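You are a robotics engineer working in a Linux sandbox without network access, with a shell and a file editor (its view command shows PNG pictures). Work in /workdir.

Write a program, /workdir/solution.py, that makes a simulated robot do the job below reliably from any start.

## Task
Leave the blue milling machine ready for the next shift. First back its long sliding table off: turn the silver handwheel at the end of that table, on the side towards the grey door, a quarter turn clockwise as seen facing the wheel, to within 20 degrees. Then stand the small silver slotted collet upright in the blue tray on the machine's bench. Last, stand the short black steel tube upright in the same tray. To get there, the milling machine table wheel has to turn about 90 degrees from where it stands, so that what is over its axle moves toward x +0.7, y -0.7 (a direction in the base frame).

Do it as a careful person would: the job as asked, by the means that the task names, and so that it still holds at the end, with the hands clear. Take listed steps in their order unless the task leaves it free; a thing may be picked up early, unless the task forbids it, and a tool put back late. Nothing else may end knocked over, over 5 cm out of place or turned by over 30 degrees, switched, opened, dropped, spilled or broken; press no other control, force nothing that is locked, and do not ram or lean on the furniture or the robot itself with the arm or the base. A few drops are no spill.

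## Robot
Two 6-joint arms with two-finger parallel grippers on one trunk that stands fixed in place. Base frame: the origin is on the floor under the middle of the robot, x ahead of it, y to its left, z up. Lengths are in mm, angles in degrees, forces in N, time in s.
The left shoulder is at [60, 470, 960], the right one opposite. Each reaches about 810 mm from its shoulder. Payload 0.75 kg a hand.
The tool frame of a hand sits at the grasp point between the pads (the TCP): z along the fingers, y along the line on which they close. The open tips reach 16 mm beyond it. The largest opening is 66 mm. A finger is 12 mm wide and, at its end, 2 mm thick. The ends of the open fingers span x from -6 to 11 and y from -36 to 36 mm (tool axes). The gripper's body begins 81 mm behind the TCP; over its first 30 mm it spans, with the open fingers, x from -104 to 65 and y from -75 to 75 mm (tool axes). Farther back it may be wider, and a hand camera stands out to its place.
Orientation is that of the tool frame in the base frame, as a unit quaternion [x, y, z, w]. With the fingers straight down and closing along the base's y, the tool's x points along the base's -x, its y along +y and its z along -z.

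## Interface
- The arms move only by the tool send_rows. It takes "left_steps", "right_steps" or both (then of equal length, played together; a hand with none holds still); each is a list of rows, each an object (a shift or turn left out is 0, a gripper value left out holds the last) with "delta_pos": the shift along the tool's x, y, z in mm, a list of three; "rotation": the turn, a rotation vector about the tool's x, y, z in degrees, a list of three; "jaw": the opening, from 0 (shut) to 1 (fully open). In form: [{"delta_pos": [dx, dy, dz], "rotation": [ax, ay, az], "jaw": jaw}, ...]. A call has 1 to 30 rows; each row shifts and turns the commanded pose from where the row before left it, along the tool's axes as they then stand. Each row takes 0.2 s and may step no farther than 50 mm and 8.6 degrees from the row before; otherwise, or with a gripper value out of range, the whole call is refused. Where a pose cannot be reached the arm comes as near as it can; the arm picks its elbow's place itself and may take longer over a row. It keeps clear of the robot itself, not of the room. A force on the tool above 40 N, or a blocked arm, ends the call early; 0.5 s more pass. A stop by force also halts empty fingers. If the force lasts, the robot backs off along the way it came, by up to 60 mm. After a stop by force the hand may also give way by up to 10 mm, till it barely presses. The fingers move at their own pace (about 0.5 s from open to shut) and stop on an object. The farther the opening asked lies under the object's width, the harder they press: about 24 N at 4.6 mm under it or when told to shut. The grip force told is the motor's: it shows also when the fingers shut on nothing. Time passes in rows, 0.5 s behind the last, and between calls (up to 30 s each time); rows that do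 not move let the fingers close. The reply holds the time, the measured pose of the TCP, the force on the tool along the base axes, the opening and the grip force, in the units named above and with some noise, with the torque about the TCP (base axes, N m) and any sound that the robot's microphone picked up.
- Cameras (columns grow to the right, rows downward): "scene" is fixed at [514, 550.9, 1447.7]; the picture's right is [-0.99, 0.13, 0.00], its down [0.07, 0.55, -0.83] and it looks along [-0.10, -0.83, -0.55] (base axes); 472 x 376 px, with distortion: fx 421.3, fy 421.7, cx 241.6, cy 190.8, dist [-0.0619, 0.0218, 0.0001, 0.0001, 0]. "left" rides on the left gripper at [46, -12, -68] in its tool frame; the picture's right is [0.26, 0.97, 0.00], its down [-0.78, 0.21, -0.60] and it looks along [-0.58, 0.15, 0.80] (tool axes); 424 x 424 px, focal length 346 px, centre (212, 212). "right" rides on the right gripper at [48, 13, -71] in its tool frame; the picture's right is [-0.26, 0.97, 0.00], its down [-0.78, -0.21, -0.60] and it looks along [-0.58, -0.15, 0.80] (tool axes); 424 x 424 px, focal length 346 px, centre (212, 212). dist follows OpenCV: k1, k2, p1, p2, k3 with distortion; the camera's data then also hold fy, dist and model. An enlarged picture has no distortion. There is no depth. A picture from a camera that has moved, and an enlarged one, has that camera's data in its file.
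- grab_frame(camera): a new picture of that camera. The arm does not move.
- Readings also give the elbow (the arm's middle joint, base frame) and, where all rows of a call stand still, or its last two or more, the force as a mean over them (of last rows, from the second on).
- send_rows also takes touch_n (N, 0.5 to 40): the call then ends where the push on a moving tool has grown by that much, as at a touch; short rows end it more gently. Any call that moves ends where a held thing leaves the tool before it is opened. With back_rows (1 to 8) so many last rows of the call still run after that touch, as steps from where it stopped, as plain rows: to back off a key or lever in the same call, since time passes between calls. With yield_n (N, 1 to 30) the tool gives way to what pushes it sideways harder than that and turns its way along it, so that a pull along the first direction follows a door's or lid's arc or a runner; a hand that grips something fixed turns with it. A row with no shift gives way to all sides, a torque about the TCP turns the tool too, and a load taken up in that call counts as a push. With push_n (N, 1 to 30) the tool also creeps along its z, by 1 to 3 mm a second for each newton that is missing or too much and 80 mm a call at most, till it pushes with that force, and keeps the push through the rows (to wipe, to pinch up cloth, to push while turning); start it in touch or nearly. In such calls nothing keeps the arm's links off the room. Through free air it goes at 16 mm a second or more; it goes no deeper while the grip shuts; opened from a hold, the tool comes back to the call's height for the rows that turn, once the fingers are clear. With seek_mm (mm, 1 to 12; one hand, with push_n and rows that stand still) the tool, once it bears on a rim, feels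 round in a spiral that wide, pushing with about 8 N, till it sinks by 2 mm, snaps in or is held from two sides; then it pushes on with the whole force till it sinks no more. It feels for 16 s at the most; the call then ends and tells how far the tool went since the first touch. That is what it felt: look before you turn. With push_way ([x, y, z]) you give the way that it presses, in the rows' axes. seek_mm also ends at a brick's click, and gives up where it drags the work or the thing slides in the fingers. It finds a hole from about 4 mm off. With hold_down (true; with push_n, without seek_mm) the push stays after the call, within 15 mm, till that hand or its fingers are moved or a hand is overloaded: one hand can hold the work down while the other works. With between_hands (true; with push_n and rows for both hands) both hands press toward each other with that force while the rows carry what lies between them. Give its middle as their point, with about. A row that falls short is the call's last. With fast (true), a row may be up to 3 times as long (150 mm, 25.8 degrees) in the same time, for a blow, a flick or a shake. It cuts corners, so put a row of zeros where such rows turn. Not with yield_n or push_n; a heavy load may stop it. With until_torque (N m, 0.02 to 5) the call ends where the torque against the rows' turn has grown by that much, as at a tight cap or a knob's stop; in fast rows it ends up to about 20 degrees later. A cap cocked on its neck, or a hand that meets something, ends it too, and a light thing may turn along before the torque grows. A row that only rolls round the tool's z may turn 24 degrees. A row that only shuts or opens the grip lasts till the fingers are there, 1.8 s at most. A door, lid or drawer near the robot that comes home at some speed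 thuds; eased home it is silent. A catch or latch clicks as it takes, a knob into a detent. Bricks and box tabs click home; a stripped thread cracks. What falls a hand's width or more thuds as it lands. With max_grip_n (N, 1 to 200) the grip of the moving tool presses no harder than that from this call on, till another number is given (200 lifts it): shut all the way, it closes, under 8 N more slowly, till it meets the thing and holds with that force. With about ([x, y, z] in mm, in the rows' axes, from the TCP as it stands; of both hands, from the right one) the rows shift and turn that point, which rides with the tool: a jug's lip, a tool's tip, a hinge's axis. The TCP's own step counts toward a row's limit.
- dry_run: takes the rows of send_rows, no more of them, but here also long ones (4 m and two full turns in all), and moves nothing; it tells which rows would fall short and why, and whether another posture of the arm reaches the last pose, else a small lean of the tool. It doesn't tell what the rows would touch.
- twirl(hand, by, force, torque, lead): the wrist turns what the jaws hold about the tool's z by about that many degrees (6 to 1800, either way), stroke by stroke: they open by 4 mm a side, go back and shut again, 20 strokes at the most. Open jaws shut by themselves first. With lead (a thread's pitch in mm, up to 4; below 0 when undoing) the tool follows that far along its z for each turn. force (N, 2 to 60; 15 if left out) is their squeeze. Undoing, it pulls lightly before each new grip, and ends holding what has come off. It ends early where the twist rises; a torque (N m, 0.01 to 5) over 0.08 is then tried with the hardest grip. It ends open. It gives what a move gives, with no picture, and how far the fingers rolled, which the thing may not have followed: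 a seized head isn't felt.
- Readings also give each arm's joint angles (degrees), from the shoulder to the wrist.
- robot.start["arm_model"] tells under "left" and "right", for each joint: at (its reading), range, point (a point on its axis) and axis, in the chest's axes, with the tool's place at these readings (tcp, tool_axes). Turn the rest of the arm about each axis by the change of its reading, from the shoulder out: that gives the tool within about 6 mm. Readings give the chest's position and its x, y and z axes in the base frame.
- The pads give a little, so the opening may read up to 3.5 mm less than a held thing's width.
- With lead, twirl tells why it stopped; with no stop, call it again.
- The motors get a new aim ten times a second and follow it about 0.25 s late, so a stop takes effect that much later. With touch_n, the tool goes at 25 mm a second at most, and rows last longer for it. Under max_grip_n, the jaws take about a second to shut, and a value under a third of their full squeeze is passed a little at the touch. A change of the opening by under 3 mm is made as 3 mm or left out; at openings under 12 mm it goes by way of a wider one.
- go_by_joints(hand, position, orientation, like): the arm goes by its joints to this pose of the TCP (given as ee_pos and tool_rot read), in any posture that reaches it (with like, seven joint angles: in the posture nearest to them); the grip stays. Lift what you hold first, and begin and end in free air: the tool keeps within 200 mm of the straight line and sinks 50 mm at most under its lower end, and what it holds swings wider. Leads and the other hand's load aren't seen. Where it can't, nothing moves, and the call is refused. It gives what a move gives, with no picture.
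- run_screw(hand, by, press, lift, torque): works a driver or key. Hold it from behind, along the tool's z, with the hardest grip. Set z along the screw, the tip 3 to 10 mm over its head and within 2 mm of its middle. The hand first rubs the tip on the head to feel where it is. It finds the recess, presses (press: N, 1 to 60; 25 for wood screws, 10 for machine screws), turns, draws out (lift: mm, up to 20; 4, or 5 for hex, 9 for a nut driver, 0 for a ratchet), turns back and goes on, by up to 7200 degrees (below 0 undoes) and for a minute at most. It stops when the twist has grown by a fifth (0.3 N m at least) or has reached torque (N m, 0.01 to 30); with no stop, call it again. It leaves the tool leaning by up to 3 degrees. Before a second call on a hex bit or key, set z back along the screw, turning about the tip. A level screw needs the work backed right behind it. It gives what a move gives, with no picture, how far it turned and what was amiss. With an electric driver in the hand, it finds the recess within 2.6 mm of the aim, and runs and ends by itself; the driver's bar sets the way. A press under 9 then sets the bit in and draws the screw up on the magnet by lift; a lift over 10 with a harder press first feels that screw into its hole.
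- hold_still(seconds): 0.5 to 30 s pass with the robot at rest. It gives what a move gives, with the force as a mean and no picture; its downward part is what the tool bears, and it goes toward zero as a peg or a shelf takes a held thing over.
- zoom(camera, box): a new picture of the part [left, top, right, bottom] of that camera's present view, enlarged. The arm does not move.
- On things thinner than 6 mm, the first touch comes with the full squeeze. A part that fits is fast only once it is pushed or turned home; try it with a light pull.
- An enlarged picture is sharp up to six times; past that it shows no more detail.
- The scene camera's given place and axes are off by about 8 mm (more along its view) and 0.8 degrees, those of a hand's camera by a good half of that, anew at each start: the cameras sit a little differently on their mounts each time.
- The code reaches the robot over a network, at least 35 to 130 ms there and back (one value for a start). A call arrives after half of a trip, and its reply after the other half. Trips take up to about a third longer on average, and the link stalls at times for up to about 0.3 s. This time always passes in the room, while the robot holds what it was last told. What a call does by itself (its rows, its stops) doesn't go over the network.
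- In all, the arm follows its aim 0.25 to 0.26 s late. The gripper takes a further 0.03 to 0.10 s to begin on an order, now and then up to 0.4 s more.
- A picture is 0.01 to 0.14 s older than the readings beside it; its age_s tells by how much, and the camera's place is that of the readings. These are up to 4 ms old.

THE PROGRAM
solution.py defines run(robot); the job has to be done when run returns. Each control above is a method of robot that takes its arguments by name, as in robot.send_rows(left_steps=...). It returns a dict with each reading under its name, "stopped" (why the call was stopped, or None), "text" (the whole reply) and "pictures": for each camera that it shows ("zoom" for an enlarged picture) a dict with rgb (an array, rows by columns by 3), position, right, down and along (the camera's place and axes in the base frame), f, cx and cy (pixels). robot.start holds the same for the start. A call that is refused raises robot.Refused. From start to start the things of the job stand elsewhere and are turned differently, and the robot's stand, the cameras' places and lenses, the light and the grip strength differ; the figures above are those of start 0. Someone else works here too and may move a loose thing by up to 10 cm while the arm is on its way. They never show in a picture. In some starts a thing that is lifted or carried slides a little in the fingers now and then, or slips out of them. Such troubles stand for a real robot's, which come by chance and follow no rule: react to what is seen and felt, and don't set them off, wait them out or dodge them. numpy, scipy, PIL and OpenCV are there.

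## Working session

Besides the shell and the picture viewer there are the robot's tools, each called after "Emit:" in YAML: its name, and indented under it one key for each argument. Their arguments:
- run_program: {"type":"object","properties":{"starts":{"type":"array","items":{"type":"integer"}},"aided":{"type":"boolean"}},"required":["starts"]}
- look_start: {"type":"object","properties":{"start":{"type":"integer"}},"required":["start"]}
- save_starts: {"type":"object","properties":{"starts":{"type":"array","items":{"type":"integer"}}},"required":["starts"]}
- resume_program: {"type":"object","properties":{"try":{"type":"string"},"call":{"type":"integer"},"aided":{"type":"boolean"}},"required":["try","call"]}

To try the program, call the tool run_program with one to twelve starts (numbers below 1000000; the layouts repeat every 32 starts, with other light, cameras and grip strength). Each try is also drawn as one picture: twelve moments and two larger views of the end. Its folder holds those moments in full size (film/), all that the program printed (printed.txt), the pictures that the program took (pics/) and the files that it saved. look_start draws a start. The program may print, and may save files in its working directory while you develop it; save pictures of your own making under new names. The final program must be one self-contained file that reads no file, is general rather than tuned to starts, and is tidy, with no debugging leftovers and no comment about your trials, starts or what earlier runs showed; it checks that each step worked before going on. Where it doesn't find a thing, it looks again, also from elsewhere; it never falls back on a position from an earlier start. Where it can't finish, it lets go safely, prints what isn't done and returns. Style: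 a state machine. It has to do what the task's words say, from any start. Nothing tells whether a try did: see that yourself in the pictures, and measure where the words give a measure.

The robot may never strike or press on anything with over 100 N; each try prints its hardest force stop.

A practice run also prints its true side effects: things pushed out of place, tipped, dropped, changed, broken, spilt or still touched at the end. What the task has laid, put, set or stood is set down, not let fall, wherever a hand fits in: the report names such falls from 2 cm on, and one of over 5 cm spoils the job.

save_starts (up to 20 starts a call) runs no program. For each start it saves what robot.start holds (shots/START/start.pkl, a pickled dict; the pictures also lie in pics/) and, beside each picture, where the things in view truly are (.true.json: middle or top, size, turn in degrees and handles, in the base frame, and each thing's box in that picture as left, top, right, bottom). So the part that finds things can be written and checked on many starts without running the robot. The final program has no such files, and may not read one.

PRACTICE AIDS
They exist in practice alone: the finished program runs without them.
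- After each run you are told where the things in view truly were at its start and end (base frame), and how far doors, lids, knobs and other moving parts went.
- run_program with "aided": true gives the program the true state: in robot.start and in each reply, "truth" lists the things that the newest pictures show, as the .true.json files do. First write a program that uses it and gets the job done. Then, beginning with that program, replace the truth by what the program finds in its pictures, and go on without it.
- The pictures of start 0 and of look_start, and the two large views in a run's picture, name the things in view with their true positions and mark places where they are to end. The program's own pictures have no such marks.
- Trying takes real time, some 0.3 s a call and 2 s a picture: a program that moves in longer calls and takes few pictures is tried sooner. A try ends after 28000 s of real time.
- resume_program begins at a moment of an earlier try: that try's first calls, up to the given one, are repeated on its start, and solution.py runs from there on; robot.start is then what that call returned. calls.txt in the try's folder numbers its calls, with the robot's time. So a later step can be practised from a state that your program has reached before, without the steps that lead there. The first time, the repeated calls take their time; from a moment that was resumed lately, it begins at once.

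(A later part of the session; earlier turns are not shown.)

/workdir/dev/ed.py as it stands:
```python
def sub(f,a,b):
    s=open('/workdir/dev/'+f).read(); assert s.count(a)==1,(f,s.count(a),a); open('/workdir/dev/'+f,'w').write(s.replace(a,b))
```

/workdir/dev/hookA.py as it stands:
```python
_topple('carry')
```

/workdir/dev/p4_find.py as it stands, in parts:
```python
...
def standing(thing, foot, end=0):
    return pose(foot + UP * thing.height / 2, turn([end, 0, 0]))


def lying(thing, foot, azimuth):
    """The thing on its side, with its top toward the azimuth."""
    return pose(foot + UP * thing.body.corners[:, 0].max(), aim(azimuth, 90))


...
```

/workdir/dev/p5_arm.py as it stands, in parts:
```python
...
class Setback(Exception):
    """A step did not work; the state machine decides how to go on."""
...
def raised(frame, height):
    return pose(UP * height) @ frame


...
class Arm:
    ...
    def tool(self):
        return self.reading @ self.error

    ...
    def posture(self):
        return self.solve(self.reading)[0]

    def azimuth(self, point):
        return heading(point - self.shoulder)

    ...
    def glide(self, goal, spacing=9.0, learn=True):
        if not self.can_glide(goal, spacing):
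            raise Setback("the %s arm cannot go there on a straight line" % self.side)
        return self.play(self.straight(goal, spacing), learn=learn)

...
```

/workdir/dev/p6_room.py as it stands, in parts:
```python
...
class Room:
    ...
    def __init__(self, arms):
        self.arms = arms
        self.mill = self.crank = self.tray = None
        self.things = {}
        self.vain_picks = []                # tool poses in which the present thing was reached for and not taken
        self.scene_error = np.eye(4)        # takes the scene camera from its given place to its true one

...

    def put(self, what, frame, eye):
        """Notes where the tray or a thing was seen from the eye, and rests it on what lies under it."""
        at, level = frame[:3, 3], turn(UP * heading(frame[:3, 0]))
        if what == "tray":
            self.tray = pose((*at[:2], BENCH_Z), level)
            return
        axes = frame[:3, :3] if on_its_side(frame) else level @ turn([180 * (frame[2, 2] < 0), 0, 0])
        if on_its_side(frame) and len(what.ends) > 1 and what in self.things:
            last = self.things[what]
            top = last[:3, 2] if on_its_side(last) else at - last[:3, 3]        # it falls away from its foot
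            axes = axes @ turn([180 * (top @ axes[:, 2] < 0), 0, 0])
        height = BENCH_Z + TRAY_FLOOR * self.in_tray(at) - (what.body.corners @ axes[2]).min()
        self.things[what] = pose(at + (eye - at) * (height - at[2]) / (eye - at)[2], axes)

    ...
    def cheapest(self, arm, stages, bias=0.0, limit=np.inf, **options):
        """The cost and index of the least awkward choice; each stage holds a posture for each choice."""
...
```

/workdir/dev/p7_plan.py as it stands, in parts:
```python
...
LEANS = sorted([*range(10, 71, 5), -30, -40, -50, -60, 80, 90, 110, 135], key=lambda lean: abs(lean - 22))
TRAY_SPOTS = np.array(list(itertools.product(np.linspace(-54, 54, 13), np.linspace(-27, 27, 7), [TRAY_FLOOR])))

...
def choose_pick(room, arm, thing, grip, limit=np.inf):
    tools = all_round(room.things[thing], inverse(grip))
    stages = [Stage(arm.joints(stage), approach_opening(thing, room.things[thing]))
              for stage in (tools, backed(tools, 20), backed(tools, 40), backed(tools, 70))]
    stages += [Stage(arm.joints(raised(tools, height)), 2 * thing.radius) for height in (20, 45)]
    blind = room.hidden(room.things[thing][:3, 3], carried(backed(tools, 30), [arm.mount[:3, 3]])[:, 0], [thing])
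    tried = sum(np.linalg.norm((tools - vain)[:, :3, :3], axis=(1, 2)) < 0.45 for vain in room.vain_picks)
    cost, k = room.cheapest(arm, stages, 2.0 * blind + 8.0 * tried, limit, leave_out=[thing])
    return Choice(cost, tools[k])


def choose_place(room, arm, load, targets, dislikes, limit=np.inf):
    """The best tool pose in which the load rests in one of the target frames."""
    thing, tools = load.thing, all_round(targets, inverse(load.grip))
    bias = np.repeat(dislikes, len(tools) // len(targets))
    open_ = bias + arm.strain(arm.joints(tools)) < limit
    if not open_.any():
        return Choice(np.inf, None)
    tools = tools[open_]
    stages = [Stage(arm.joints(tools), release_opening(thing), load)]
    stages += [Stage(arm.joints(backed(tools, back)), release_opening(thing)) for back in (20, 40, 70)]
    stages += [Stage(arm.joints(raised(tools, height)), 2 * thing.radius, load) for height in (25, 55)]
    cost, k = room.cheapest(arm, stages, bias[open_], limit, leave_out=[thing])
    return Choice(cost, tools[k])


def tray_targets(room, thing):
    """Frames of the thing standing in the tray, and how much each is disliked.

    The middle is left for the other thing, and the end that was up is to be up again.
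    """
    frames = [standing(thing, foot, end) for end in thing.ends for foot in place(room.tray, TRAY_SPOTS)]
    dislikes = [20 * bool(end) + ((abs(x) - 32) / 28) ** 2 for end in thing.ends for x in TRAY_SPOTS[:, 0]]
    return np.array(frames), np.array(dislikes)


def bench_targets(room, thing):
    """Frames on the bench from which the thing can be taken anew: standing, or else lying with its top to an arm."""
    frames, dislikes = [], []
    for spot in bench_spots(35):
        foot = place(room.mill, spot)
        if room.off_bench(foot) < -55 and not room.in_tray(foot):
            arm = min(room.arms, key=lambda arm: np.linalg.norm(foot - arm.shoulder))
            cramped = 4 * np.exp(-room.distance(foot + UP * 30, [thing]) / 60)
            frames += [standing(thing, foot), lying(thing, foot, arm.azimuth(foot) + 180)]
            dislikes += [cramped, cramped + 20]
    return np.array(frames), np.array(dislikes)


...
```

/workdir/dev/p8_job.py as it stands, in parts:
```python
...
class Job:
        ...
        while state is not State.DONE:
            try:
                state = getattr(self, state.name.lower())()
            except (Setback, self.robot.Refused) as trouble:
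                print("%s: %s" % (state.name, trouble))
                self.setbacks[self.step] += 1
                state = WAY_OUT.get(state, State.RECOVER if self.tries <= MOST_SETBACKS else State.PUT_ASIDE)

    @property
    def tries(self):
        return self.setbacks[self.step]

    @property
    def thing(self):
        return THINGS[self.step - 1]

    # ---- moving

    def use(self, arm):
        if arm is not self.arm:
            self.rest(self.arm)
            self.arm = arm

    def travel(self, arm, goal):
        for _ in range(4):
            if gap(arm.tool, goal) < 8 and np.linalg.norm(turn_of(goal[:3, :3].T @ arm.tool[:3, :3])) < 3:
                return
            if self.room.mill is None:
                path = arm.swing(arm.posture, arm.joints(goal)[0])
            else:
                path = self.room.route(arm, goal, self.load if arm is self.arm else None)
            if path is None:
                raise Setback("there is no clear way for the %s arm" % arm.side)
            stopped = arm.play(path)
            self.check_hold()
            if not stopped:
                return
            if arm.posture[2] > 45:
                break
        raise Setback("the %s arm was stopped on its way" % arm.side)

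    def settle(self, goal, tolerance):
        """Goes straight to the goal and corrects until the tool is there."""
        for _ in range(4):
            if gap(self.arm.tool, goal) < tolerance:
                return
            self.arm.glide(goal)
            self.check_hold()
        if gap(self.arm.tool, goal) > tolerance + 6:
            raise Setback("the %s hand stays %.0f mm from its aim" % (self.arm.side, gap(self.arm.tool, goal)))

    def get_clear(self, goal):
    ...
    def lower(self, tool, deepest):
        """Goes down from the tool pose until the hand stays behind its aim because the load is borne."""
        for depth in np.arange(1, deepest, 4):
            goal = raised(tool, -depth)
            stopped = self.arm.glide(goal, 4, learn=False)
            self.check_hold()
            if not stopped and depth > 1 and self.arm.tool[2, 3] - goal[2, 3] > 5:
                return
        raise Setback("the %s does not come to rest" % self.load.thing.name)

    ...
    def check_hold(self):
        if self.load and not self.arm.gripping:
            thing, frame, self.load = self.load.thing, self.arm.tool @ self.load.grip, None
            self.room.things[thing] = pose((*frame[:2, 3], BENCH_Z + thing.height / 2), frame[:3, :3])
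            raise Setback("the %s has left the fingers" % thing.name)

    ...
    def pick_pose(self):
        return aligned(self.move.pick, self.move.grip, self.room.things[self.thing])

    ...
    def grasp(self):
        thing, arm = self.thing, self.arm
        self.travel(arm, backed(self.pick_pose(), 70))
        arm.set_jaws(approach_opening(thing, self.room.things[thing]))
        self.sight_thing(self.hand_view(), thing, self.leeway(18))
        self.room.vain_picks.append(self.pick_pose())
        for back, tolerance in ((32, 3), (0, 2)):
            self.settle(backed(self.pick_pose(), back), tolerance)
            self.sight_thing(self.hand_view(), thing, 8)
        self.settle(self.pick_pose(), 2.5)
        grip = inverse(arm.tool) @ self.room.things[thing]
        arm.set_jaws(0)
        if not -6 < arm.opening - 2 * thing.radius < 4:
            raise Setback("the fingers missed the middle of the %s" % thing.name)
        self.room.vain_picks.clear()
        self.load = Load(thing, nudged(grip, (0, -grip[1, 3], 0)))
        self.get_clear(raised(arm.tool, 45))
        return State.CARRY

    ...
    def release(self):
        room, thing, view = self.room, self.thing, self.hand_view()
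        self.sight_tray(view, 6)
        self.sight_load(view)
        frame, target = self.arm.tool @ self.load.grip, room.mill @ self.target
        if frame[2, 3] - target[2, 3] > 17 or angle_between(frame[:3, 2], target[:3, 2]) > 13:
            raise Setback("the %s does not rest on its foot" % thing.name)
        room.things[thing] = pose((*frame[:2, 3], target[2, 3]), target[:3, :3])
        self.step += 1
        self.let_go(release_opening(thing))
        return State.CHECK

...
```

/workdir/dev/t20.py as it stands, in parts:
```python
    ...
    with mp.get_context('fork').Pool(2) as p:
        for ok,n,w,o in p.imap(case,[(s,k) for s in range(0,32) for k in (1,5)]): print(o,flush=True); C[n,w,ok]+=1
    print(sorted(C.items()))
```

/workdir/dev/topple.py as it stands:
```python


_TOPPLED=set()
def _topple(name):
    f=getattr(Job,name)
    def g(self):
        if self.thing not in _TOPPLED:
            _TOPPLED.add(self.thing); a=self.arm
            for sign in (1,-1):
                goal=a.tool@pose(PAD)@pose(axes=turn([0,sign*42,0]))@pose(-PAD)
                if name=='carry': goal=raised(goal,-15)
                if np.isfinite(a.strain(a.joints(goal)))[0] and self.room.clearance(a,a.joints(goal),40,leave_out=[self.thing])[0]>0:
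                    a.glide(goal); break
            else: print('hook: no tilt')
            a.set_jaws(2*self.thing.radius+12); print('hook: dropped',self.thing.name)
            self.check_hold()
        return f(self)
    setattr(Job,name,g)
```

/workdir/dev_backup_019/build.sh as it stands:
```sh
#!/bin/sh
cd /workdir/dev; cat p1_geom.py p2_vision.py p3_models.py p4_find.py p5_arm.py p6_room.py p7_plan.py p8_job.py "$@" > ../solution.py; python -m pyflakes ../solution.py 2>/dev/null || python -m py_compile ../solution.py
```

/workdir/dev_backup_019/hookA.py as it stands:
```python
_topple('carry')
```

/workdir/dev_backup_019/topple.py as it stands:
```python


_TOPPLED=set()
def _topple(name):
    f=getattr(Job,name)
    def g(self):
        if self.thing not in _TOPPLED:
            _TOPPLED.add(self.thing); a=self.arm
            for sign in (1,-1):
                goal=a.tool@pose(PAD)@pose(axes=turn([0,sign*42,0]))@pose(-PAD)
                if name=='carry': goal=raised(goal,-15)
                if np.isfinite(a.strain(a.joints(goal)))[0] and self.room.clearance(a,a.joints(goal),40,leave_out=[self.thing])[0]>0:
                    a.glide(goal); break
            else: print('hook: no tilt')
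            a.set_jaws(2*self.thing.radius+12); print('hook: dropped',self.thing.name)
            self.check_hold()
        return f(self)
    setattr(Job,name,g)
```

View /workdir/view/t.png

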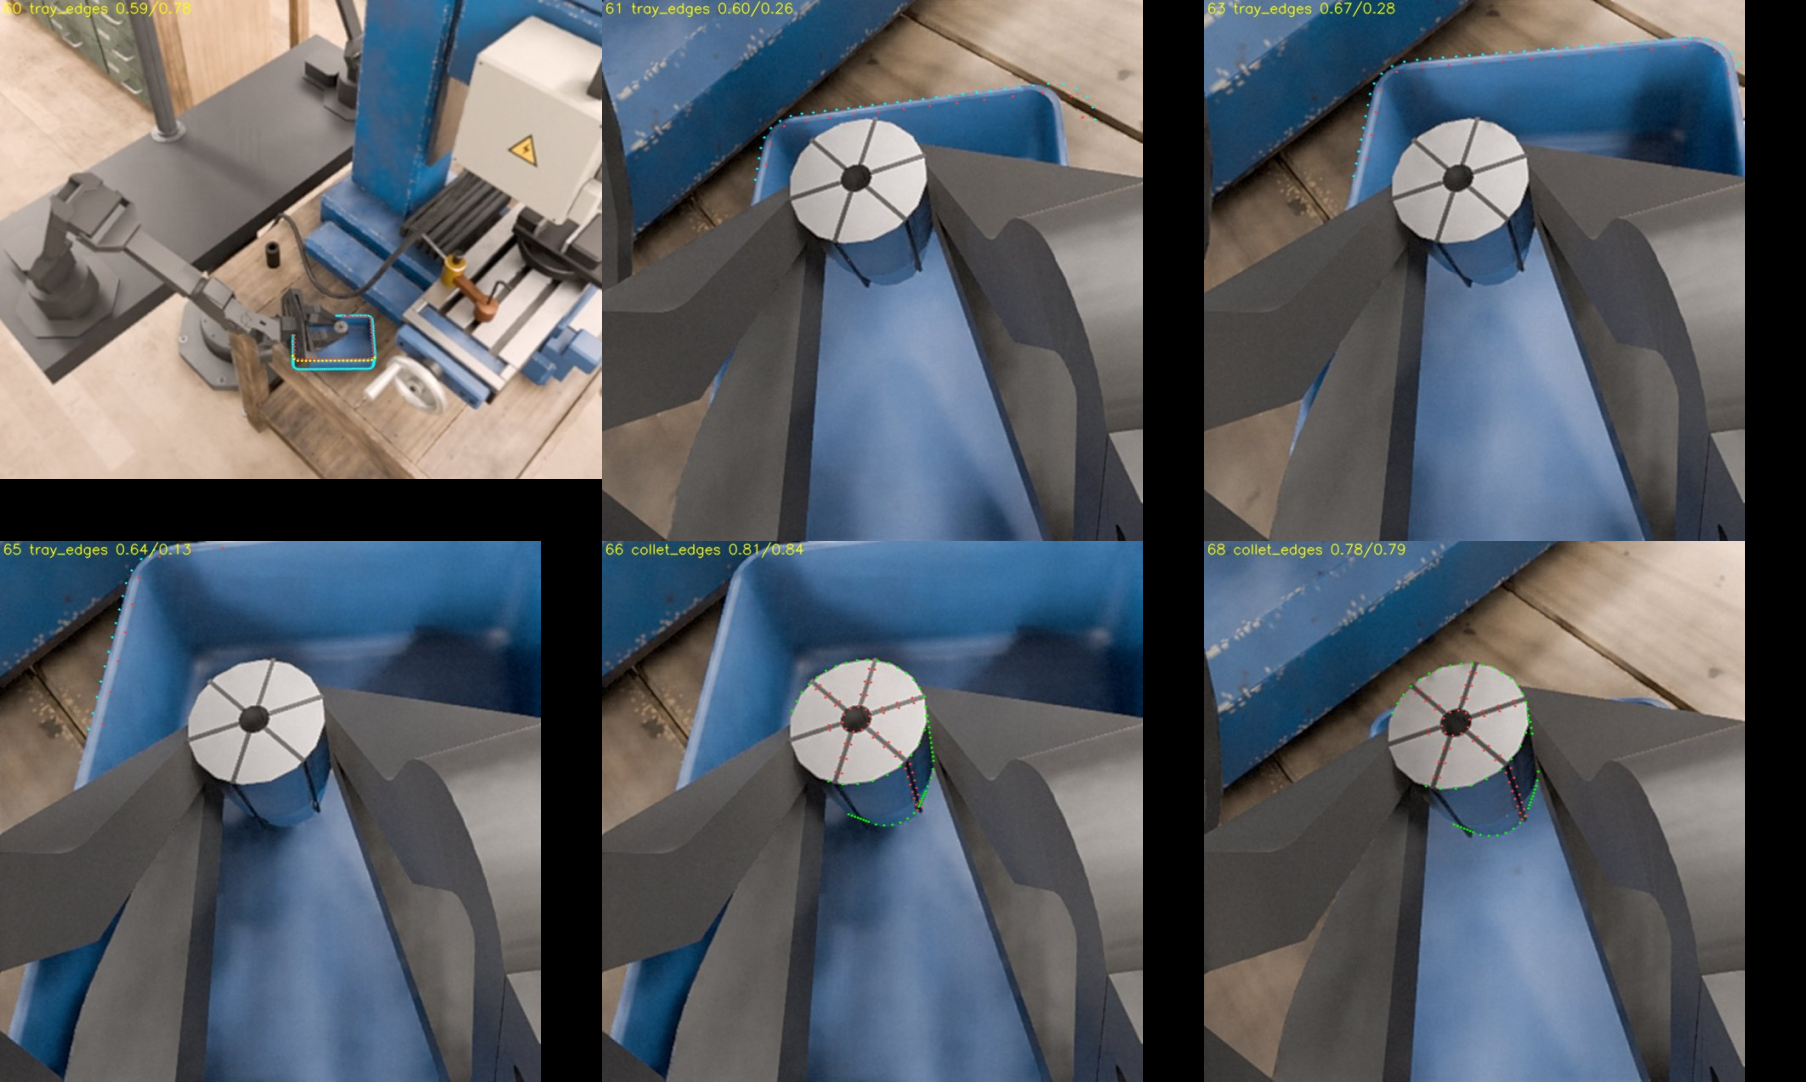

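```bash
cd /workdir/dev; cp -r /workdir/dev /workdir/dev_backup_028 2>/dev/null; python - <<'EOF'
from ed import sub
sub('p5_arm.py','''    def azimuth(self, point):
''','''    @property
    def stretched(self):
        """Whether the elbow is so straight that the joints' friction alone can read as a force that stops the arm."""
        return self.posture[2] < 45

    def azimuth(self, point):
''')
sub('p6_room.py','''        self.vain_picks = []                # tool poses in which the present thing was reached for and not taken
''','''        self.vain_poses = []                # tool poses in which the present thing could not be taken or set down
''')
sub('p6_room.py','''    def put(self, what, frame, eye):
''','''    def failures(self, tools):
        """How often the hand has failed in a pose like each of these."""
        return sum((np.linalg.norm((tools - vain)[:, :3] / [0.45, 0.45, 0.45, 70], axis=(1, 2)) < 1)
                   for vain in self.vain_poses)

    def put(self, what, frame, eye):
''')
sub('p7_plan.py','''    tried = sum(np.linalg.norm((tools - vain)[:, :3, :3], axis=(1, 2)) < 0.45 for vain in room.vain_picks)
    cost, k = room.cheapest(arm, stages, 2.0 * blind + 8.0 * tried, limit, leave_out=[thing])
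''','''    cost, k = room.cheapest(arm, stages, 2.0 * blind + 8.0 * room.failures(tools), limit, leave_out=[thing])
''')
sub('p7_plan.py','''    bias = np.repeat(dislikes, len(tools) // len(targets))
''','''    bias = np.repeat(dislikes, len(tools) // len(targets)) + 8.0 * room.failures(tools)
''')
sub('p7_plan.py','[20 * bool(end) +','[40 * bool(end) +')
sub('p7_plan.py','''            frames += [standing(thing, foot), lying(thing, foot, arm.azimuth(foot) + 180)]
            dislikes += [cramped, cramped + 20]
''','''            frames += [standing(thing, foot)] + [lying(thing, foot, arm.azimuth(foot) + 180 + off) for off in ASKEW]
            dislikes += [cramped] + [cramped + 20 + (off / 25) ** 2 for off in ASKEW]
''')
sub('p7_plan.py','''TRAY_SPOTS =''','''ASKEW = (0, 35, -35, 70, -70)           # by how much a thing that is laid down may point past the arm
TRAY_SPOTS =''')
sub('p8_job.py','''            if arm.posture[2] > 45:
''','''            if not arm.stretched:
''')
sub('p8_job.py','''        """Goes straight to the goal and corrects until the tool is there."""
        for _ in range(4):
            if gap(self.arm.tool, goal) < tolerance:
                return
            self.arm.glide(goal)
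            self.check_hold()
        if gap(self.arm.tool, goal) > tolerance + 6:
            raise Setback("the %s hand stays %.0f mm from its aim" % (self.arm.side, gap(self.arm.tool, goal)))
''','''        """Goes straight to the goal and corrects until the tool is there or meets something."""
        arm = self.arm
        for _ in range(4):
            if gap(arm.tool, goal) < tolerance:
                return
            stopped = arm.glide(goal)
            self.check_hold()
            if stopped and not arm.stretched:
                break
        if gap(arm.tool, goal) > tolerance + 6:
            self.room.vain_poses.append(goal)
            raise Setback("the %s hand stays %.0f mm from its aim" % (arm.side, gap(arm.tool, goal)))
''')
sub('p8_job.py','''        """Goes down from the tool pose until the hand stays behind its aim because the load is borne."""
        for depth in np.arange(1, deepest, 4):
            goal = raised(tool, -depth)
            stopped = self.arm.glide(goal, 4, learn=False)
            self.check_hold()
            if not stopped and depth > 1 and self.arm.tool[2, 3] - goal[2, 3] > 5:
                return
''','''        """Goes down from the tool pose until the hand is stopped, or stays behind its aim, as the load is borne."""
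        arm = self.arm
        for depth in np.arange(1, deepest, 4):
            goal = raised(tool, -depth)
            stopped = arm.glide(goal, 4, learn=False)
            self.check_hold()
            borne = not arm.stretched if stopped else depth > 1 and arm.tool[2, 3] - goal[2, 3] > 5
            if borne:
                return
''')
sub('p8_job.py','''        self.room.vain_picks.append(self.pick_pose())
        for back''','''        for back''')
sub('p8_job.py','''        if not -6 < arm.opening - 2 * thing.radius < 4:
            raise Setback("the fingers missed the middle of the %s" % thing.name)
        self.room.vain_picks.clear()
''','''        if not -6 < arm.opening - 2 * thing.radius < 4:
            self.room.vain_poses.append(arm.tool)
            raise Setback("the fingers missed the middle of the %s" % thing.name)
        self.room.vain_poses.clear()
''')
sub('p8_job.py','''> 13:
            raise Setback("the %s does not rest on its foot" % thing.name)
''','''> 13:
            room.vain_poses.append(self.arm.tool)
            raise Setback("the %s does not rest on its foot" % thing.name)
''')
EOF
grep -n vain p*.py; cat t8.py | head -30
```

```text
p6_room.py:55:        self.vain_poses = []                # tool poses in which the present thing could not be taken or set down
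p6_room.py:80:        return sum((np.linalg.norm((tools - vain)[:, :3] / [0.45, 0.45, 0.45, 70], axis=(1, 2)) < 1)
p6_room.py:81:                   for vain in self.vain_poses)
p8_job.py:90:            self.room.vain_poses.append(goal)
p8_job.py:414:            self.room.vain_poses.append(arm.tool)
p8_job.py:416:        self.room.vain_poses.clear()
p8_job.py:463:            room.vain_poses.append(self.arm.tool)
import os; os.environ['OMP_NUM_THREADS']=os.environ['OPENBLAS_NUM_THREADS']='1'
from dbg import *
import time,types
globals().update(load('p1_geom','p2_vision','p3_models','p4_find','p5_arm','p6_room','p7_plan')); cv2.setNumThreads(1)
np.set_printoptions(precision=0)
def setup(s):
    st=pickle.load(open(f'../shots/{s}/start.pkl','rb')); T=true_poses(s); rb=types.SimpleNamespace(start=st)
    R,L=Arm(rb,'right'),Arm(rb,'left'); room=Room([R,L]); room.mill=T['mill']; room.tray=T['tray']; room.tray[2,3]=850; room.things={COLLET:T['collet'],TUBE:T['tube']}; room.crank=-124.6
    L.reading=pose((160,285,1100),aim(-61,0)); R.reading=pose((224,-339,1100),aim(38,0))
    return room,R,L
def one(s):
    room,R,L=setup(s); t0=time.time(); out='%d'%s
    if 'w' in sys.argv[1]:
      for k in range(2):
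        arm,hold=plan_stroke(room,room.crank-45); g=pose(crank_point(room,room.crank))@hold; q=crank_paths(room,arm,arm.joints(g),np.linspace(room.crank,room.crank-45,4))[:,0]
        out+=' %s %s %s cl%.0f t%.1f'%(arm.side[0],q[0],q[-1],room.clearance(arm,q,66,leave_out=['crank']).min(),time.time()-t0); room.crank-=45
    room.crank=-214.6
    if 't' in sys.argv[1]:
      for th in (COLLET,TUBE):
        t0=time.time(); p=plan_move(room,th,*all_targets(room,th,50))
        if p is None: out+='\n    %s NONE'%th.name; continue
        a=p.arm; ld=Load(th,p.grip); end=p.place@p.grip
        out+='\n    %s %.1f %s lean %.0f/%.0f pick %s cl%.0f place %s cl%.0f at %s t%.1f'%(th.name,p.cost,a.side[0],angle_between(-p.pick[:3,2],UP),np.linalg.norm(p.grip[:3,3]),a.joints(p.pick)[0,2:],room.clearance(a,a.joints(p.pick),approach_opening(th,room.things[th]),leave_out=[th])[0],a.joints(p.place)[0,2:],room.clearance(a,a.joints(p.place),release_opening(th),ld)[0],place(inverse(room.tray),end[:3,3])[:2],time.time()-t0)
        room.things[th]=end
    return out
if __name__=='__main__':
    import multiprocessing as mp
    with mp.get_context('fork').Pool(2) as p:
        for o in p.imap(one,[int(a) for a in sys.argv[2:]] or range(32)): print(o,flush=True)
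```

```bash
cd /workdir/dev; python - <<'EOF'
from ed import sub
sub('p8_job.py','''            self.room.vain_poses.append(arm.tool)
            raise Setback("the fingers missed the middle''','''            raise Setback("the fingers missed the middle''')
sub('p8_job.py','''        for back, tolerance in''','''        self.room.vain_poses.append(self.pick_pose())
        for back, tolerance in''')
EOF
sed -i 's/for k in (1,5)/for k in (0,1)/' t20.py; timeout 560 python t20.py | cut -c1-170
```

```text
 0 collet bench | 52 l lean135 pitch45 roll0 cl3->lie | 55 l lean135 pitch45 roll0 cl3->lie | 55 l lean135 pitch45 roll0 cl3->lie t1
 0 tube   bench | 19 l lean60 pitch33 roll15 cl1->TRAY t2
 1 collet bench | 10 r lean50 pitch41 roll7 cl1->TRAY t6
 1 tube   bench | 27 r lean70 pitch20 roll0 cl-1->stand | 3 r lean45 pitch45 roll0 cl23->TRAY t7
 2 collet bench | 27 l lean65 pitch29 roll15 cl-1->stand | 5 r lean40 pitch40 roll0 cl13->TRAY t3
 2 tube   bench | 11 r lean60 pitch30 roll0 cl6->TRAY t3
 3 collet bench | 25 r lean70 pitch20 roll0 cl4->stand | 2 r lean25 pitch25 roll0 cl13->TRAY t3
 3 tube   bench | 8 r lean60 pitch30 roll0 cl6->TRAY t2
 4 collet bench | 7 r lean35 pitch55 roll0 cl2->TRAY t1
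 4 tube   bench | 24 r lean70 pitch30 roll22 cl-2->TRAY t5
 5 collet bench | 7 r lean30 pitch60 roll0 cl2->TRAY t2
 5 tube   bench | 4 r lean30 pitch60 roll0 cl5->TRAY t2
 6 collet bench | 39 l lean60 pitch33 roll15 cl-2->stand | 2 r lean20 pitch20 roll0 cl13->TRAY t3
 6 tube   bench | 4 r lean25 pitch65 roll0 cl6->TRAY t1
 7 collet bench | 19 l lean60 pitch30 roll0 cl3->stand | 2 r lean20 pitch20 roll0 cl13->TRAY t3
 7 tube   bench | 12 r lean60 pitch30 roll0 cl2->TRAY t5
 8 collet bench | 40 r lean80 pitch18 roll15 cl-1->TRAY t2
 8 tube   bench | 8 r lean50 pitch40 roll0 cl3->TRAY t4
 9 collet bench | 7 r lean35 pitch55 roll0 cl2->TRAY t1
 9 tube   bench | 16 r lean50 pitch45 roll22 cl-2->TRAY t2
10 collet bench | 20 l lean60 pitch30 roll0 cl4->stand | 2 r lean20 pitch20 roll0 cl13->TRAY t4
10 tube   bench | 5 r lean40 pitch50 roll0 cl4->TRAY t1
11 collet bench | 7 r lean25 pitch65 roll0 cl3->TRAY t1
11 tube   bench | 5 r lean35 pitch55 roll0 cl5->TRAY t1
12 collet bench | 16 r lean60 pitch30 roll0 cl4->TRAY t5
12 tube   bench | 5 r lean40 pitch50 roll0 cl4->TRAY t1
13 collet bench | 18 l lean30 pitch60 roll0 cl2->stand | 2 r lean20 pitch20 roll0 cl13->TRAY t6
13 tube   bench | 5 r lean40 pitch50 roll0 cl4->TRAY t1
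14 collet bench | 7 r lean35 pitch55 roll0 cl2->TRAY t1
14 tube   bench | 6 r lean40 pitch50 roll0 cl4->TRAY t2
15 collet bench | 8 r lean40 pitch50 roll0 cl3->TRAY t4
15 tube   bench | 5 r lean40 pitch50 roll0 cl4->TRAY t1
16 collet bench | 10 r lean45 pitch45 roll7 cl1->TRAY t4
16 tube   bench | 23 l lean65 pitch33 roll22 cl-2->stand | 2 r lean40 pitch40 roll0 cl30->TRAY t5
17 collet bench | 7 r lean35 pitch55 roll0 cl2->TRAY t2
17 tube   bench | 19 l lean70 pitch30 roll22 cl5->stand | 3 r lean35 pitch35 roll0 cl30->TRAY t7
18 collet bench | 7 r lean35 pitch55 roll0 cl2->TRAY t1
18 tube   bench | 43 l lean120 pitch31 roll7 cl2->lie | 6 r lean45 pitch45 roll0 cl4->TRAY t7
19 collet bench | 46 r lean90 pitch23 roll22 cl-3->TRAY t0
19 tube   bench | 23 l lean60 pitch37 roll22 cl-2->stand | 3 r lean45 pitch45 roll0 cl30->TRAY t4
20 collet bench | 46 r lean110 pitch20 roll0 cl3->lie | 7 r lean35 pitch55 roll0 cl1->TRAY t4
20 tube   bench | 5 r lean40 pitch50 roll0 cl4->TRAY t2
21 collet bench | 16 r lean60 pitch30 roll0 cl4->TRAY t4
21 tube   bench | 15 r lean70 pitch25 roll15 cl1->TRAY t7
22 collet bench | 50 l lean135 pitch45 roll0 cl0->lie | 9 r lean40 pitch50 roll0 cl1->TRAY t2
22 tube   bench NONE t0
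23 collet bench | 6 r lean30 pitch60 roll0 cl2->TRAY t1
23 tube   bench | 6 r lean40 pitch50 roll0 cl4->TRAY t2
24 collet bench | 40 r lean80 pitch18 roll15 cl-1->TRAY t1
24 tube   bench | 6 r lean40 pitch50 roll0 cl4->TRAY t1
25 collet bench | 6 r lean30 pitch60 roll0 cl2->TRAY t1
25 tube   bench | 32 r lean80 pitch18 roll15 cl1->TRAY t4
26 collet bench | 6 r lean25 pitch65 roll0 cl3->TRAY t1
26 tube   bench | 5 r lean45 pitch45 roll0 cl4->TRAY t1
27 collet bench | 16 l lean45 pitch45 roll0 cl4->stand | 2 r lean30 pitch30 roll0 cl13->TRAY t2
27 tube   bench | 18 r lean40 pitch54 roll22 cl-3->TRAY t1
28 collet bench | 8 r lean40 pitch50 roll0 cl1->TRAY t1
28 tube   bench | 13 l lean45 pitch45 roll0 cl4->stand | 2 r lean40 pitch40 roll0 cl30->TRAY t4
29 collet bench | 18 l lean50 pitch40 roll0 cl-0->stand | 2 r lean25 pitch25 roll0 cl13->TRAY t3
29 tube   bench | 12 r lean40 pitch52 roll15 cl0->TRAY t4
30 collet bench | 14 r lean50 pitch40 roll0 cl4->TRAY t3
30 tube   bench | 13 r lean65 pitch26 roll7 cl4->TRAY t4
31 collet bench | 16 r lean55 pitch38 roll15 cl-1->TRAY t3
31 tube   bench | 9 r lean60 pitch30 roll0 cl6->TRAY t4
[(('collet', 'bench', False), 1), (('collet', 'bench', True), 31), (('tube', 'bench', False), 1), (('tube', 'bench', True), 31)]
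```

```bash
cd /workdir/dev; ./build.sh log.py topple.py hookA.py; echo built
```

```text
built
```

Emit:
run_program:
  starts: [120,121,122]
  aided: true

```text
start 120: the program ran to its end; ended at 452 s after 253 calls; force stops 1, the hardest at 42 N; side effects: none; picture: runs/029_start120/film.png
truly, at the start (base frame, mm): milling machine table wheel middle [807.0, -152.0, 1046.0], turned to -0.0 degrees (shut -7200.0, open 7200.0); collet middle [315.0, -100.0, 867.0], turned 85.0 degrees; out tray top [597.0, -105.0, 855.0], turned -99.0 degrees; steel spacer middle [364.0, -54.0, 880.0], turned -37.0 degrees; dispatch tray middle [597.0, -105.0, 871.0], turned -99.0 degrees
truly, at the end (base frame, mm): milling machine table wheel middle [806.0, -153.0, 1053.0], turned to 91.8 degrees (shut -7200.0, open 7200.0); collet middle [596.0, -126.0, 872.0], turned 0.0 degrees; out tray top [600.0, -101.0, 855.0], turned -98.0 degrees; steel spacer middle [614.0, -71.0, 885.0], turned -46.0 degrees
truly, parts that move: milling machine table wheel turns from -7200 (shut) to 7200 (open) degrees: -0 at the start, -0 to 91.8 on the way, 91.8 at the end; milling machine cross wheel turns from -2400 (shut) to 4800 (open) degrees: -0 at the start, -0.1 to -0 on the way, -0.1 at the end; milling machine table slides from -60 (shut) to 60 (open) mm: -0 at the start, -0 to 0.8 on the way, 0.8 at the end; mill drawer unit chucks drawer slides from 0 (shut) to 257 (open) mm: 0 at the start, 0 to 0 on the way, 0 at the end; mill drawer unit parallels drawer slides from 0 (shut) to 257 (open) mm: 0 at the start, 0 to 0 on the way, 0 at the end; milling machine saddle slides from -20 (shut) to 40 (open) mm: -0 at the start, -0 to -0 on the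 way, -0 at the end; milling machine vice jaw slides from -1 (shut) to 46 (open) mm: -0 at the start, -0 to -0 on the way, -0 at the end
hook: dropped collet
CARRY: the collet has left the fingers
  stop: 160.9 stopped in row 1 (right hand): the force on the tool passed its limit  [42. 49. 77. 30. 67.  4.]
GRASP: the collet has left the fingers
SET_DOWN: the right hand stays 11 mm from its aim
SET_DOWN: the right hand stays 10 mm from its aim
CHECK: the collet does not stand in the tray
hook: dropped tube
CARRY: the tube has left the fingers
Done: the wheel is turned by 92 degrees, and the collet and the tube stand in the tray.
end: setbacks 6 cpu 88 {'tube': array([613., -68., 884.]), 'collet': array([ 595., -123.,  872.])}

start 121: the program ran to its end; ended at 431 s after 321 calls; force stops 0; side effects: collet tipped; collet was let fall 3 cm into its place; picture: runs/029_start121/film.png
truly, at the start (base frame, mm): milling machine table wheel middle [757.0, -152.0, 1046.0], turned to -0.0 degrees (shut -7200.0, open 7200.0); collet middle [273.0, -78.0, 867.0], turned 150.0 degrees; out tray top [578.0, -145.0, 855.0], turned 175.0 degrees; steel spacer middle [319.0, -30.0, 880.0], turned 0.0 degrees; dispatch tray middle [578.0, -145.0, 871.0], turned 175.0 degrees
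truly, at the end (base frame, mm): milling machine table wheel middle [756.0, -152.0, 1052.0], turned to 89.6 degrees (shut -7200.0, open 7200.0); collet middle [320.0, -151.0, 861.0], turned 71.0 degrees; out tray top [578.0, -145.0, 855.0], turned 175.0 degrees; steel spacer middle [319.0, -30.0, 880.0], turned 0.0 degrees
truly, parts that move: milling machine table wheel turns from -7200 (shut) to 7200 (open) degrees: -0 at the start, -0.8 to 89.6 on the way, 89.6 at the end; mill drawer unit chucks drawer slides from 0 (shut) to 257 (open) mm: 0 at the start, 0 to 0 on the way, 0 at the end; milling machine table slides from -60 (shut) to 60 (open) mm: -0 at the start, -0 to 0.7 on the way, 0.7 at the end; milling machine vice jaw slides from -1 (shut) to 46 (open) mm: -0 at the start, -0 to -0 on the way, 0 at the end; mill drawer unit parallels drawer slides from 0 (shut) to 257 (open) mm: 0 at the start, 0 to 0 on the way, 0 at the end
hook: dropped collet
CARRY: the collet has left the fingers
SET_DOWN: the collet does not come to rest
SET_DOWN: the collet does not come to rest
SET_DOWN: the collet does not come to rest
SET_DOWN: the collet does not come to rest
SET_DOWN: the collet does not come to rest
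SET_DOWN: the collet does not come to rest
SET_DOWN: the collet does not come to rest
SET_DOWN: the collet does not come to rest
SET_DOWN: the collet does not come to rest
SET_DOWN: the collet does not come to rest
SET_DOWN: the collet does not come to rest
SET_DOWN: the collet does not come to rest
Not done: stand the collet in the tray; stand the tube in the tray; see that both stand.
end: setbacks 13 cpu 93 {'tube': array([313., -30., 880.]), 'collet': array([ 325., -109.,  876.])}

start 122: the program ran to its end; ended at 323 s after 186 calls; force stops 0; side effects: none; picture: runs/029_start122/film.png
truly, at the start (base frame, mm): milling machine table wheel middle [757.0, -202.0, 1046.0], turned to -0.0 degrees (shut -7200.0, open 7200.0); collet middle [376.0, -154.0, 867.0], turned -23.0 degrees; out tray top [552.0, -164.0, 855.0], turned 45.0 degrees; steel spacer middle [317.0, -105.0, 880.0], turned 162.0 degrees; aluminium block middle [420.0, 530.0, 870.0], turned -80.0 degrees; aluminium block middle [480.0, 440.0, 870.0], turned -10.0 degrees; swarf curl middle [467.0, 520.0, 854.0], turned -7.0 degrees; steel block middle [530.0, 560.0, 870.0], turned -85.0 degrees; swarf curl middle [640.0, 440.0, 855.0], turned -15.0 degrees; dispatch tray middle [552.0, -164.0, 871.0], turned 45.0 degrees; swarf curl middle [736.0, 488.0, 855.0], turned -20.0 degrees
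truly, at the end (base frame, mm): milling machine table wheel middle [757.0, -203.0, 1053.0], turned to 94.2 degrees (shut -7200.0, open 7200.0); collet middle [563.0, -147.0, 872.0], turned -43.0 degrees; out tray top [563.0, -162.0, 855.0], turned 48.0 degrees; steel spacer middle [565.0, -204.0, 886.0], turned 92.0 degrees; chip brush middle [307.0, 500.0, 854.0], turned -86.0 degrees; aluminium block middle [420.0, 530.0, 870.0], turned -80.0 degrees; aluminium block middle [480.0, 440.0, 870.0], turned -10.0 degrees; steel block middle [530.0, 560.0, 870.0], turned -85.0 degrees; dispatch tray middle [563.0, -162.0, 871.0], turned 48.0 degrees; swarf curl middle [640.0, 440.0, 855.0], turned -15.0 degrees
truly, parts that move: milling machine table wheel turns from -7200 (shut) to 7200 (open) degrees: -0 at the start, -1.1 to 94.3 on the way, 94.2 at the end; milling machine cross wheel turns from -2400 (shut) to 4800 (open) degrees: -0 at the start, -0 to -0 on the way, -0 at the end; milling machine table slides from -60 (shut) to 60 (open) mm: -0 at the start, -0 to 0.8 on the way, 0.8 at the end; milling machine vice jaw slides from -1 (shut) to 46 (open) mm: -0 at the start, -0 to -0 on the way, -0 at the end; milling machine saddle slides from -20 (shut) to 40 (open) mm: -0 at the start, -0 to -0 on the way, -0 at the end; mill drawer unit chucks drawer slides from 0 (shut) to 257 (open) mm: 0 at the start, 0 to 0 on the way, 0 at the end
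READ_WHEEL: the crank is not where it was
hook: dropped collet
CARRY: the collet has left the fingers
hook: dropped tube
CARRY: the tube has left the fingers
Done: the wheel is turned by 97 degrees, and the collet and the tube stand in the tray.
end: setbacks 3 cpu 75 {'tube': array([ 563., -214.,  884.]), 'collet': array([ 581., -167.,  872.])}
```

```bash
cd /workdir/runs/029_start121; awk '/^PLAN/{c++} c>=2 {print} /does not come to rest/{exit}' log.txt | cut -c1-185 | tail -42; echo ......; tail -22 log.txt | cut -c1-185
```

```text
PLAN cpu 27 err [ 8.3 -1.3 -0.3] [0.8 0.4 0.2]
  plan 29.1 left lean 22 [[-61.   35.9  52.2 -20.3  61.9 -91.6]] [[ -82.    21.6   42.    70.4   68.  -103.1]]
APPROACH cpu 31 err [0. 0. 0.] [0. 0. 0.]
      t 140.7 l 20 at [252.9 -25.6 970.3] q [-68.  50.  55.  -2.  75.  11.] lead [-0.  -0.9 -0.8 -0.3  0.3 -0.1] F [-8. 21. -4.] 66.1 0.0 [89.6] 
    mount left 3 [1.7 0.1 4.3]
    #24 track collet_edges 0.70/1.00 at [270.8 -68.9 862.2] moved [-5.1  8.7  0. ] [-1.2  6.1  2.3] hand [ 0.6 -1.  -4.2] [ 0.9 -1.2 -0.5]
GRASP cpu 31 err [-0.4  0.4  4.4] [-1.2  0.7  0.7]
      t 146.9 l 25 at [299.8 -32.2 931.7] q [-56.  44.  56. -26.  69. -92.] lead [ 0.1 -0.7  0.1 -0.2 -0.1 -0.1] F [-6.  6.  2.] 66.1 0.0 [89.6] 
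      t 148.3 l 3 at [299.9 -32.2 931.4] q [-56.  44.  56. -26.  69. -92.] lead [ 0.1 -0.7  0.1 -0.2 -0.  -0.1] F [-1.  1.  4.] 37.1 0.1 [89.6] 
    #25 track collet_edges 0.62/0.94 at [275.6 -71.4 862.2] moved [ 4.8 -2.5  0. ] [3.3 3.6 0.1] hand [-1.6  0.8 -7. ] [ 2.1  0.2 -0.4]
      t 150.5 l 5 at [295.3 -47.7 898.8] q [-57.  42.  57. -28.  63. -90.] lead [-0.2 -0.9  0.1 -0.1 -0.2 -0.1] F [ 3. -3.  5.] 37.1 0.0 [89.6] 
    #26 track collet_edges 0.70/1.00 at [276.7 -71.2 862.2] moved [1.1 0.3 0. ] [-3.1 -0.6 -0.3] hand [-4.4 -1.1 -3.2] [ 0.7  0.3 -0.3]
      t 152.4 l 5 at [289.8 -58.2 868.4] q [-57.  39.  58. -30.  60. -87.] lead [-0.2 -0.8  0.3 -0.5 -0.5  0.2] F [ 3. -0.  8.] 37.1 0.1 [89.6] 
    #27 track collet_edges 0.60/1.00 at [277.7 -71.2 862.2] moved [ 1. -0.  0.] [-0.4 -0.4  0.1] hand [-3.8  0.2  0.1] [ 0.   0.2 -0.3]
      t 153.8 l 2 at [288.4 -59.8 868.5] q [-57.  39.  57. -30.  59. -87.] lead [ 0.2 -1.1 -0.9 -0.   0.1 -0. ] F [-13.  18.   2.] 37.3 0.1 [89.6] 
      t 155.2 l 3 at [289.3 -60.3 868.5] q [-57.  39.  57. -30.  59. -87.] lead [ 0.1 -0.9 -0.7  0.1  0.  -0.2] F [-13.  16.   1.] 22.9 21.7 [89.6] 
      t 157.2 l 7 at [291.8 -59.9 907. ] q [-57.  40.  53. -29.  65. -90.] lead [-0.2  2.3 -0.2  0.1 -0.3 -0.6] F [ -1.  -1. -10.] 22.9 22.1 [89.6] 
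CARRY cpu 32 err [ 1.9  8.5 15.7] [-3.9 -0.6  0.6]
    #28 track collet_edges 0.59/0.73 at [280.9 -70.9 900.8] moved [ 0.2  0.3 -0.1] [-0.5 -0.3 -1. ] hand [ 0. -0. -0.] [0. 0. 0.]
      t 164.2 l 30 at [ 318.  -105.3  932.9] q [ -83.   33.   51.   70.   64. -101.] lead [ 0.3 -0.5 -0.3 -0.1 -0.4  0.1] F [-1.  0.  4.] 22.9 22.5 [89.6] 
      t 164.9 l 1 at [ 318.  -105.2  932.6] q [ -83.   33.   51.   70.   63. -101.] lead [ 0.2 -0.7 -0.5 -0.2 -0.2  0.3] F [-2.  0.  3.] 22.9 22.0 [89.6] 
SET_DOWN cpu 33 err [ 1.9  8.5 15.7] [-3.9 -0.6  0.6]
    #29 track tray_edges 0.72/1.00 at [ 573.8 -142.2  849.6] moved [-0.   0.  -0.4] [0.  0.  0.5] hand [ 0. -0.  0.] [0. 0. 0.]
    #30 track tray_edges none
    #31 track collet_edges 0.59/0.73 at [ 325.3 -106.8  918.4] moved [0.8 0.2 0.4] [ 1.2 -0.8  0.1] hand [ 0. -0. -0.] [0. 0. 0.]
    #32 track collet_edges 0.10/0.92 at [ 320.  -103.1  920.2] moved [-4.5  3.9  2.1] [ 0.1 -0.4 24.9] hand [ 0. -0.  0.] [0. 0. 0.]
      t 167.7 l 4 at [ 319.6 -106.9  910.3] q [ -83.   30.   52.   71.   62. -104.] lead [ 0.1 -0.7 -0.2  0.1 -0.1 -0.3] F [-2. -1.  4.] 22.9 22.2 [89.6] 
    #33 track tray_edges 0.10/0.45 at [ 573.8 -142.2  850. ] moved [0.  0.1 0. ] [0. 0. 0.] hand [-0.1 -0.2 -1. ] [-0.5 -3.4 -0.3]
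    #34 track collet_edges 0.64/0.73 at [ 327.1 -108.6  895.7] moved [ 0.8 -0.3  0.2] [ 1.9 -0.1 57. ] hand [ 0. -0.  0.] [0. 0. 0.]
    #35 track collet_edges 0.09/1.00 at [ 331.7 -106.1  894.7] moved [ 4.6  2.5 -1. ] [ 0.4 -0.9 36.9] hand [ 0. -0.  0.] [0. 0. 0.]
      t 170.0 l 4 at [ 319.3 -107.   890.7] q [ -83.   29.   53.   74.   62. -110.] lead [-0.3 -0.5  0.2  0.  -0.2 -0.1] F [-0. -3.  4.] 22.9 22.3 [89.6] 
    #36 track tray_edges 0.45/0.12 at [ 573.7 -142.5  850. ] moved [-0.1 -0.2  0. ] [0. 0. 0.] hand [ 0.5  1.5 -0. ] [ 1.2 -0.1  1.3]
    #37 track collet_edges 0.58/0.75 at [ 327.2 -106.8  876.5] moved [-0.4  0.5  0.1] [-0.8 -1.9  3.8] hand [ 0. -0. -0.] [0. 0. 0.]
      t 171.8 l 4 at [ 317.6 -106.4  880.4] q [ -83.   29.   56.   76.   59. -113.] lead [-0.2 -0.3  0.1  0.  -0.1 -0.1] F [ 0. -7.  2.] 22.9 22.2 [89.6] 
      t 172.8 l 2 at [ 317.5 -106.5  877.8] q [ -83.   29.   56.   77.   59. -114.] lead [ 0.  -0.7 -0.1 -0.  -0.1  0.2] F [-1. -2.  4.] 22.9 22.0 [89.6] 
      t 174.0 l 3 at [ 318.  -106.3  872.7] q [ -83.   28.   56.   77.   59. -114.] lead [ 0.1 -0.6 -0.6  0.2 -0.  -0.3] F [-4. 22.  4.] 22.9 21.8 [89.6] 
      t 175.0 l 2 at [ 317.3 -106.2  868.3] q [ -83.   27.   56.   77.   59. -114.] lead [-0.2 -0.4 -0.4  0.1 -0.1 -0.2] F [-2. 22.  4.] 22.9 22.1 [89.6] 
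      t 176.0 l 2 at [ 317.1 -106.3  866.8] q [ -83.   27.   56.   77.   59. -115.] lead [ 0.2 -0.8  0.1  0.2 -0.3  0.1] F [ 0. -4.  4.] 22.9 21.6 [89.6] 
      t 177.2 l 3 at [ 317.7 -104.8  861. ] q [ -83.   27.   56.   77.   59. -115.] lead [ 0.1 -0.8 -0.6  0.3 -0.3 -0.2] F [-3. 14.  4.] 22.9 21.9 [89.6] 
      t 178.4 l 3 at [ 318.  -105.8  859.2] q [ -83.   26.   55.   77.   59. -115.] lead [ 0.  -0.8 -0.4  0.5 -0.3 -0.8] F [-2. 21.  6.] 22.9 22.0 [89.6] 
  SETBACK the collet does not come to rest
......
      t 405.1 l 3 at [ 319.2 -106.2  873.7] q [ -82.   28.   55.   75.   58. -111.] lead [-0.3 -0.3  0.2  0.3 -0.4 -1.1] F [-3. 20.  4.] 22.9 22.2 [89.6] 
      t 406.3 l 3 at [ 318.9 -107.3  871.1] q [ -82.   28.   55.   75.   58. -112.] lead [-0.2 -0.4  0.3  0.  -0.3 -0.8] F [-2.  9.  4.] 22.9 21.8 [89.6] 
      t 407.5 l 3 at [ 318.3 -106.3  864.4] q [ -82.   28.   55.   75.   58. -113.] lead [-0.2 -0.2  0.4  0.3 -0.3 -1. ] F [-2. 23.  3.] 22.9 21.8 [89.6] 
      t 408.5 l 2 at [ 318.8 -108.2  864.4] q [ -82.   27.   55.   76.   58. -113.] lead [-0.2 -0.5  0.4  0.3 -0.1 -0.8] F [0. 1. 4.] 22.9 22.3 [89.6] 
      t 409.7 l 3 at [ 319.  -107.8  859.1] q [ -82.   27.   55.   76.   58. -114.] lead [-0.2 -0.3  0.4  0.2  0.1 -0.7] F [0. 9. 5.] 22.9 22.4 [89.6] 
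  SETBACK the collet does not come to rest
PUT_ASIDE cpu 92 err [ 1.6 11.4 15.9] [-6.4 -0.5  0. ]
      t 411.6 l 6 at [ 317.9 -106.1  903.6] q [ -82.   31.   55.   73.   59. -107.] lead [-0.2  2.6  0.  -0.2  0.1 -0.3] F [ -1.  -2. -10.] 22.9 21.8 [89.6] 
PUT_DOWN cpu 93 err [ 1.6 11.4 15.9] [-6.4 -0.5  0. ]
      t 412.6 l 2 at [ 318.  -106.4  904.1] q [ -82.   32.   55.   73.   59. -108.] lead [-0.2  1.3  0.2  0.1 -0.2 -0.4] F [  2. -11.  -3.] 22.9 21.7 [89.6] 
      t 413.8 l 3 at [ 318.4 -106.7  902.2] q [ -82.   31.   55.   73.   59. -108.] lead [-0.2 -0.4  0.3  0.5 -0.3 -0.7] F [-2. 14.  3.] 22.9 22.1 [89.6] 
      t 415.0 l 3 at [ 318.4 -105.6  895.9] q [ -82.   31.   55.   73.   59. -108.] lead [-0.2 -0.3  1.   0.3 -0.3 -1.2] F [ 1. -3.  4.] 22.9 22.0 [89.6] 
      t 416.2 l 3 at [ 317.8 -106.1  891. ] q [ -82.   31.   56.   74.   58. -109.] lead [-0.2 -0.4  0.4  0.2  0.1 -0.8] F [-1. -1.  3.] 22.9 21.9 [89.6] 
      t 417.4 l 3 at [ 318.1 -106.6  892.3] q [ -82.   30.   55.   74.   58. -110.] lead [-0.2 -0.7 -0.1  0.   0.1 -0.8] F [-0.  4.  4.] 22.9 22.4 [89.6] 
WITHDRAW cpu 93 err [ 1.6 11.4 15.9] [-6.4 -0.5  0. ]
      t 418.4 l 2 at [ 318.1 -106.1  892.3] q [ -82.   31.   56.   74.   59. -109.] lead [-0.   1.2  0.6  0.2 -0.2 -1. ] F [  2. -12.  -4.] 22.9 22.0 [89.6] 
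      t 419.8 l 3 at [ 318.2 -106.1  892.5] q [ -82.   31.   56.   74.   59. -109.] lead [-0.   1.2  0.6  0.2 -0.2 -1.1] F [  0. -11.  -3.] 38.9 0.0 [89.6] 
      t 422.2 l 9 at [261.7 -95.7 923.6] q [ -89.   36.   61.   72.   64. -111.] lead [-0.3  2.1  0.8 -0.4  0.2 -0.7] F [  2. -24.  -7.] 38.9 0.0 [89.6] 
      t 423.6 l 3 at [261.3 -93.4 923.9] q [ -89.   36.   61.   72.   65. -111.] lead [-0.2  2.1  0.7 -0.2 -0.4 -0.7] F [ 1. -9. -7.] 65.9 0.0 [89.6] 
      t 430.3 l 30 at [ 163.   278.8 1106.6] q [-59. 104.  92.  -6. 102.   1.] lead [ 0.5  1.2  1.4 -0.5 -0.1  0.3] F [ 4. -9.  6.] 65.9 0.0 [89.6] 
      t 431.3 l 2 at [ 162.3  279.2 1106.3] q [-58. 105.  92.  -7. 102.   2.] lead [ 0.3  1.1  1.3 -0.1 -0.2  0.2] F [  4. -10.   6.] 65.9 0.0 [89.6] 
REPORT cpu 93 err [ 1.6 11.4 15.9] [-6.4 -0.5  0. ]
```

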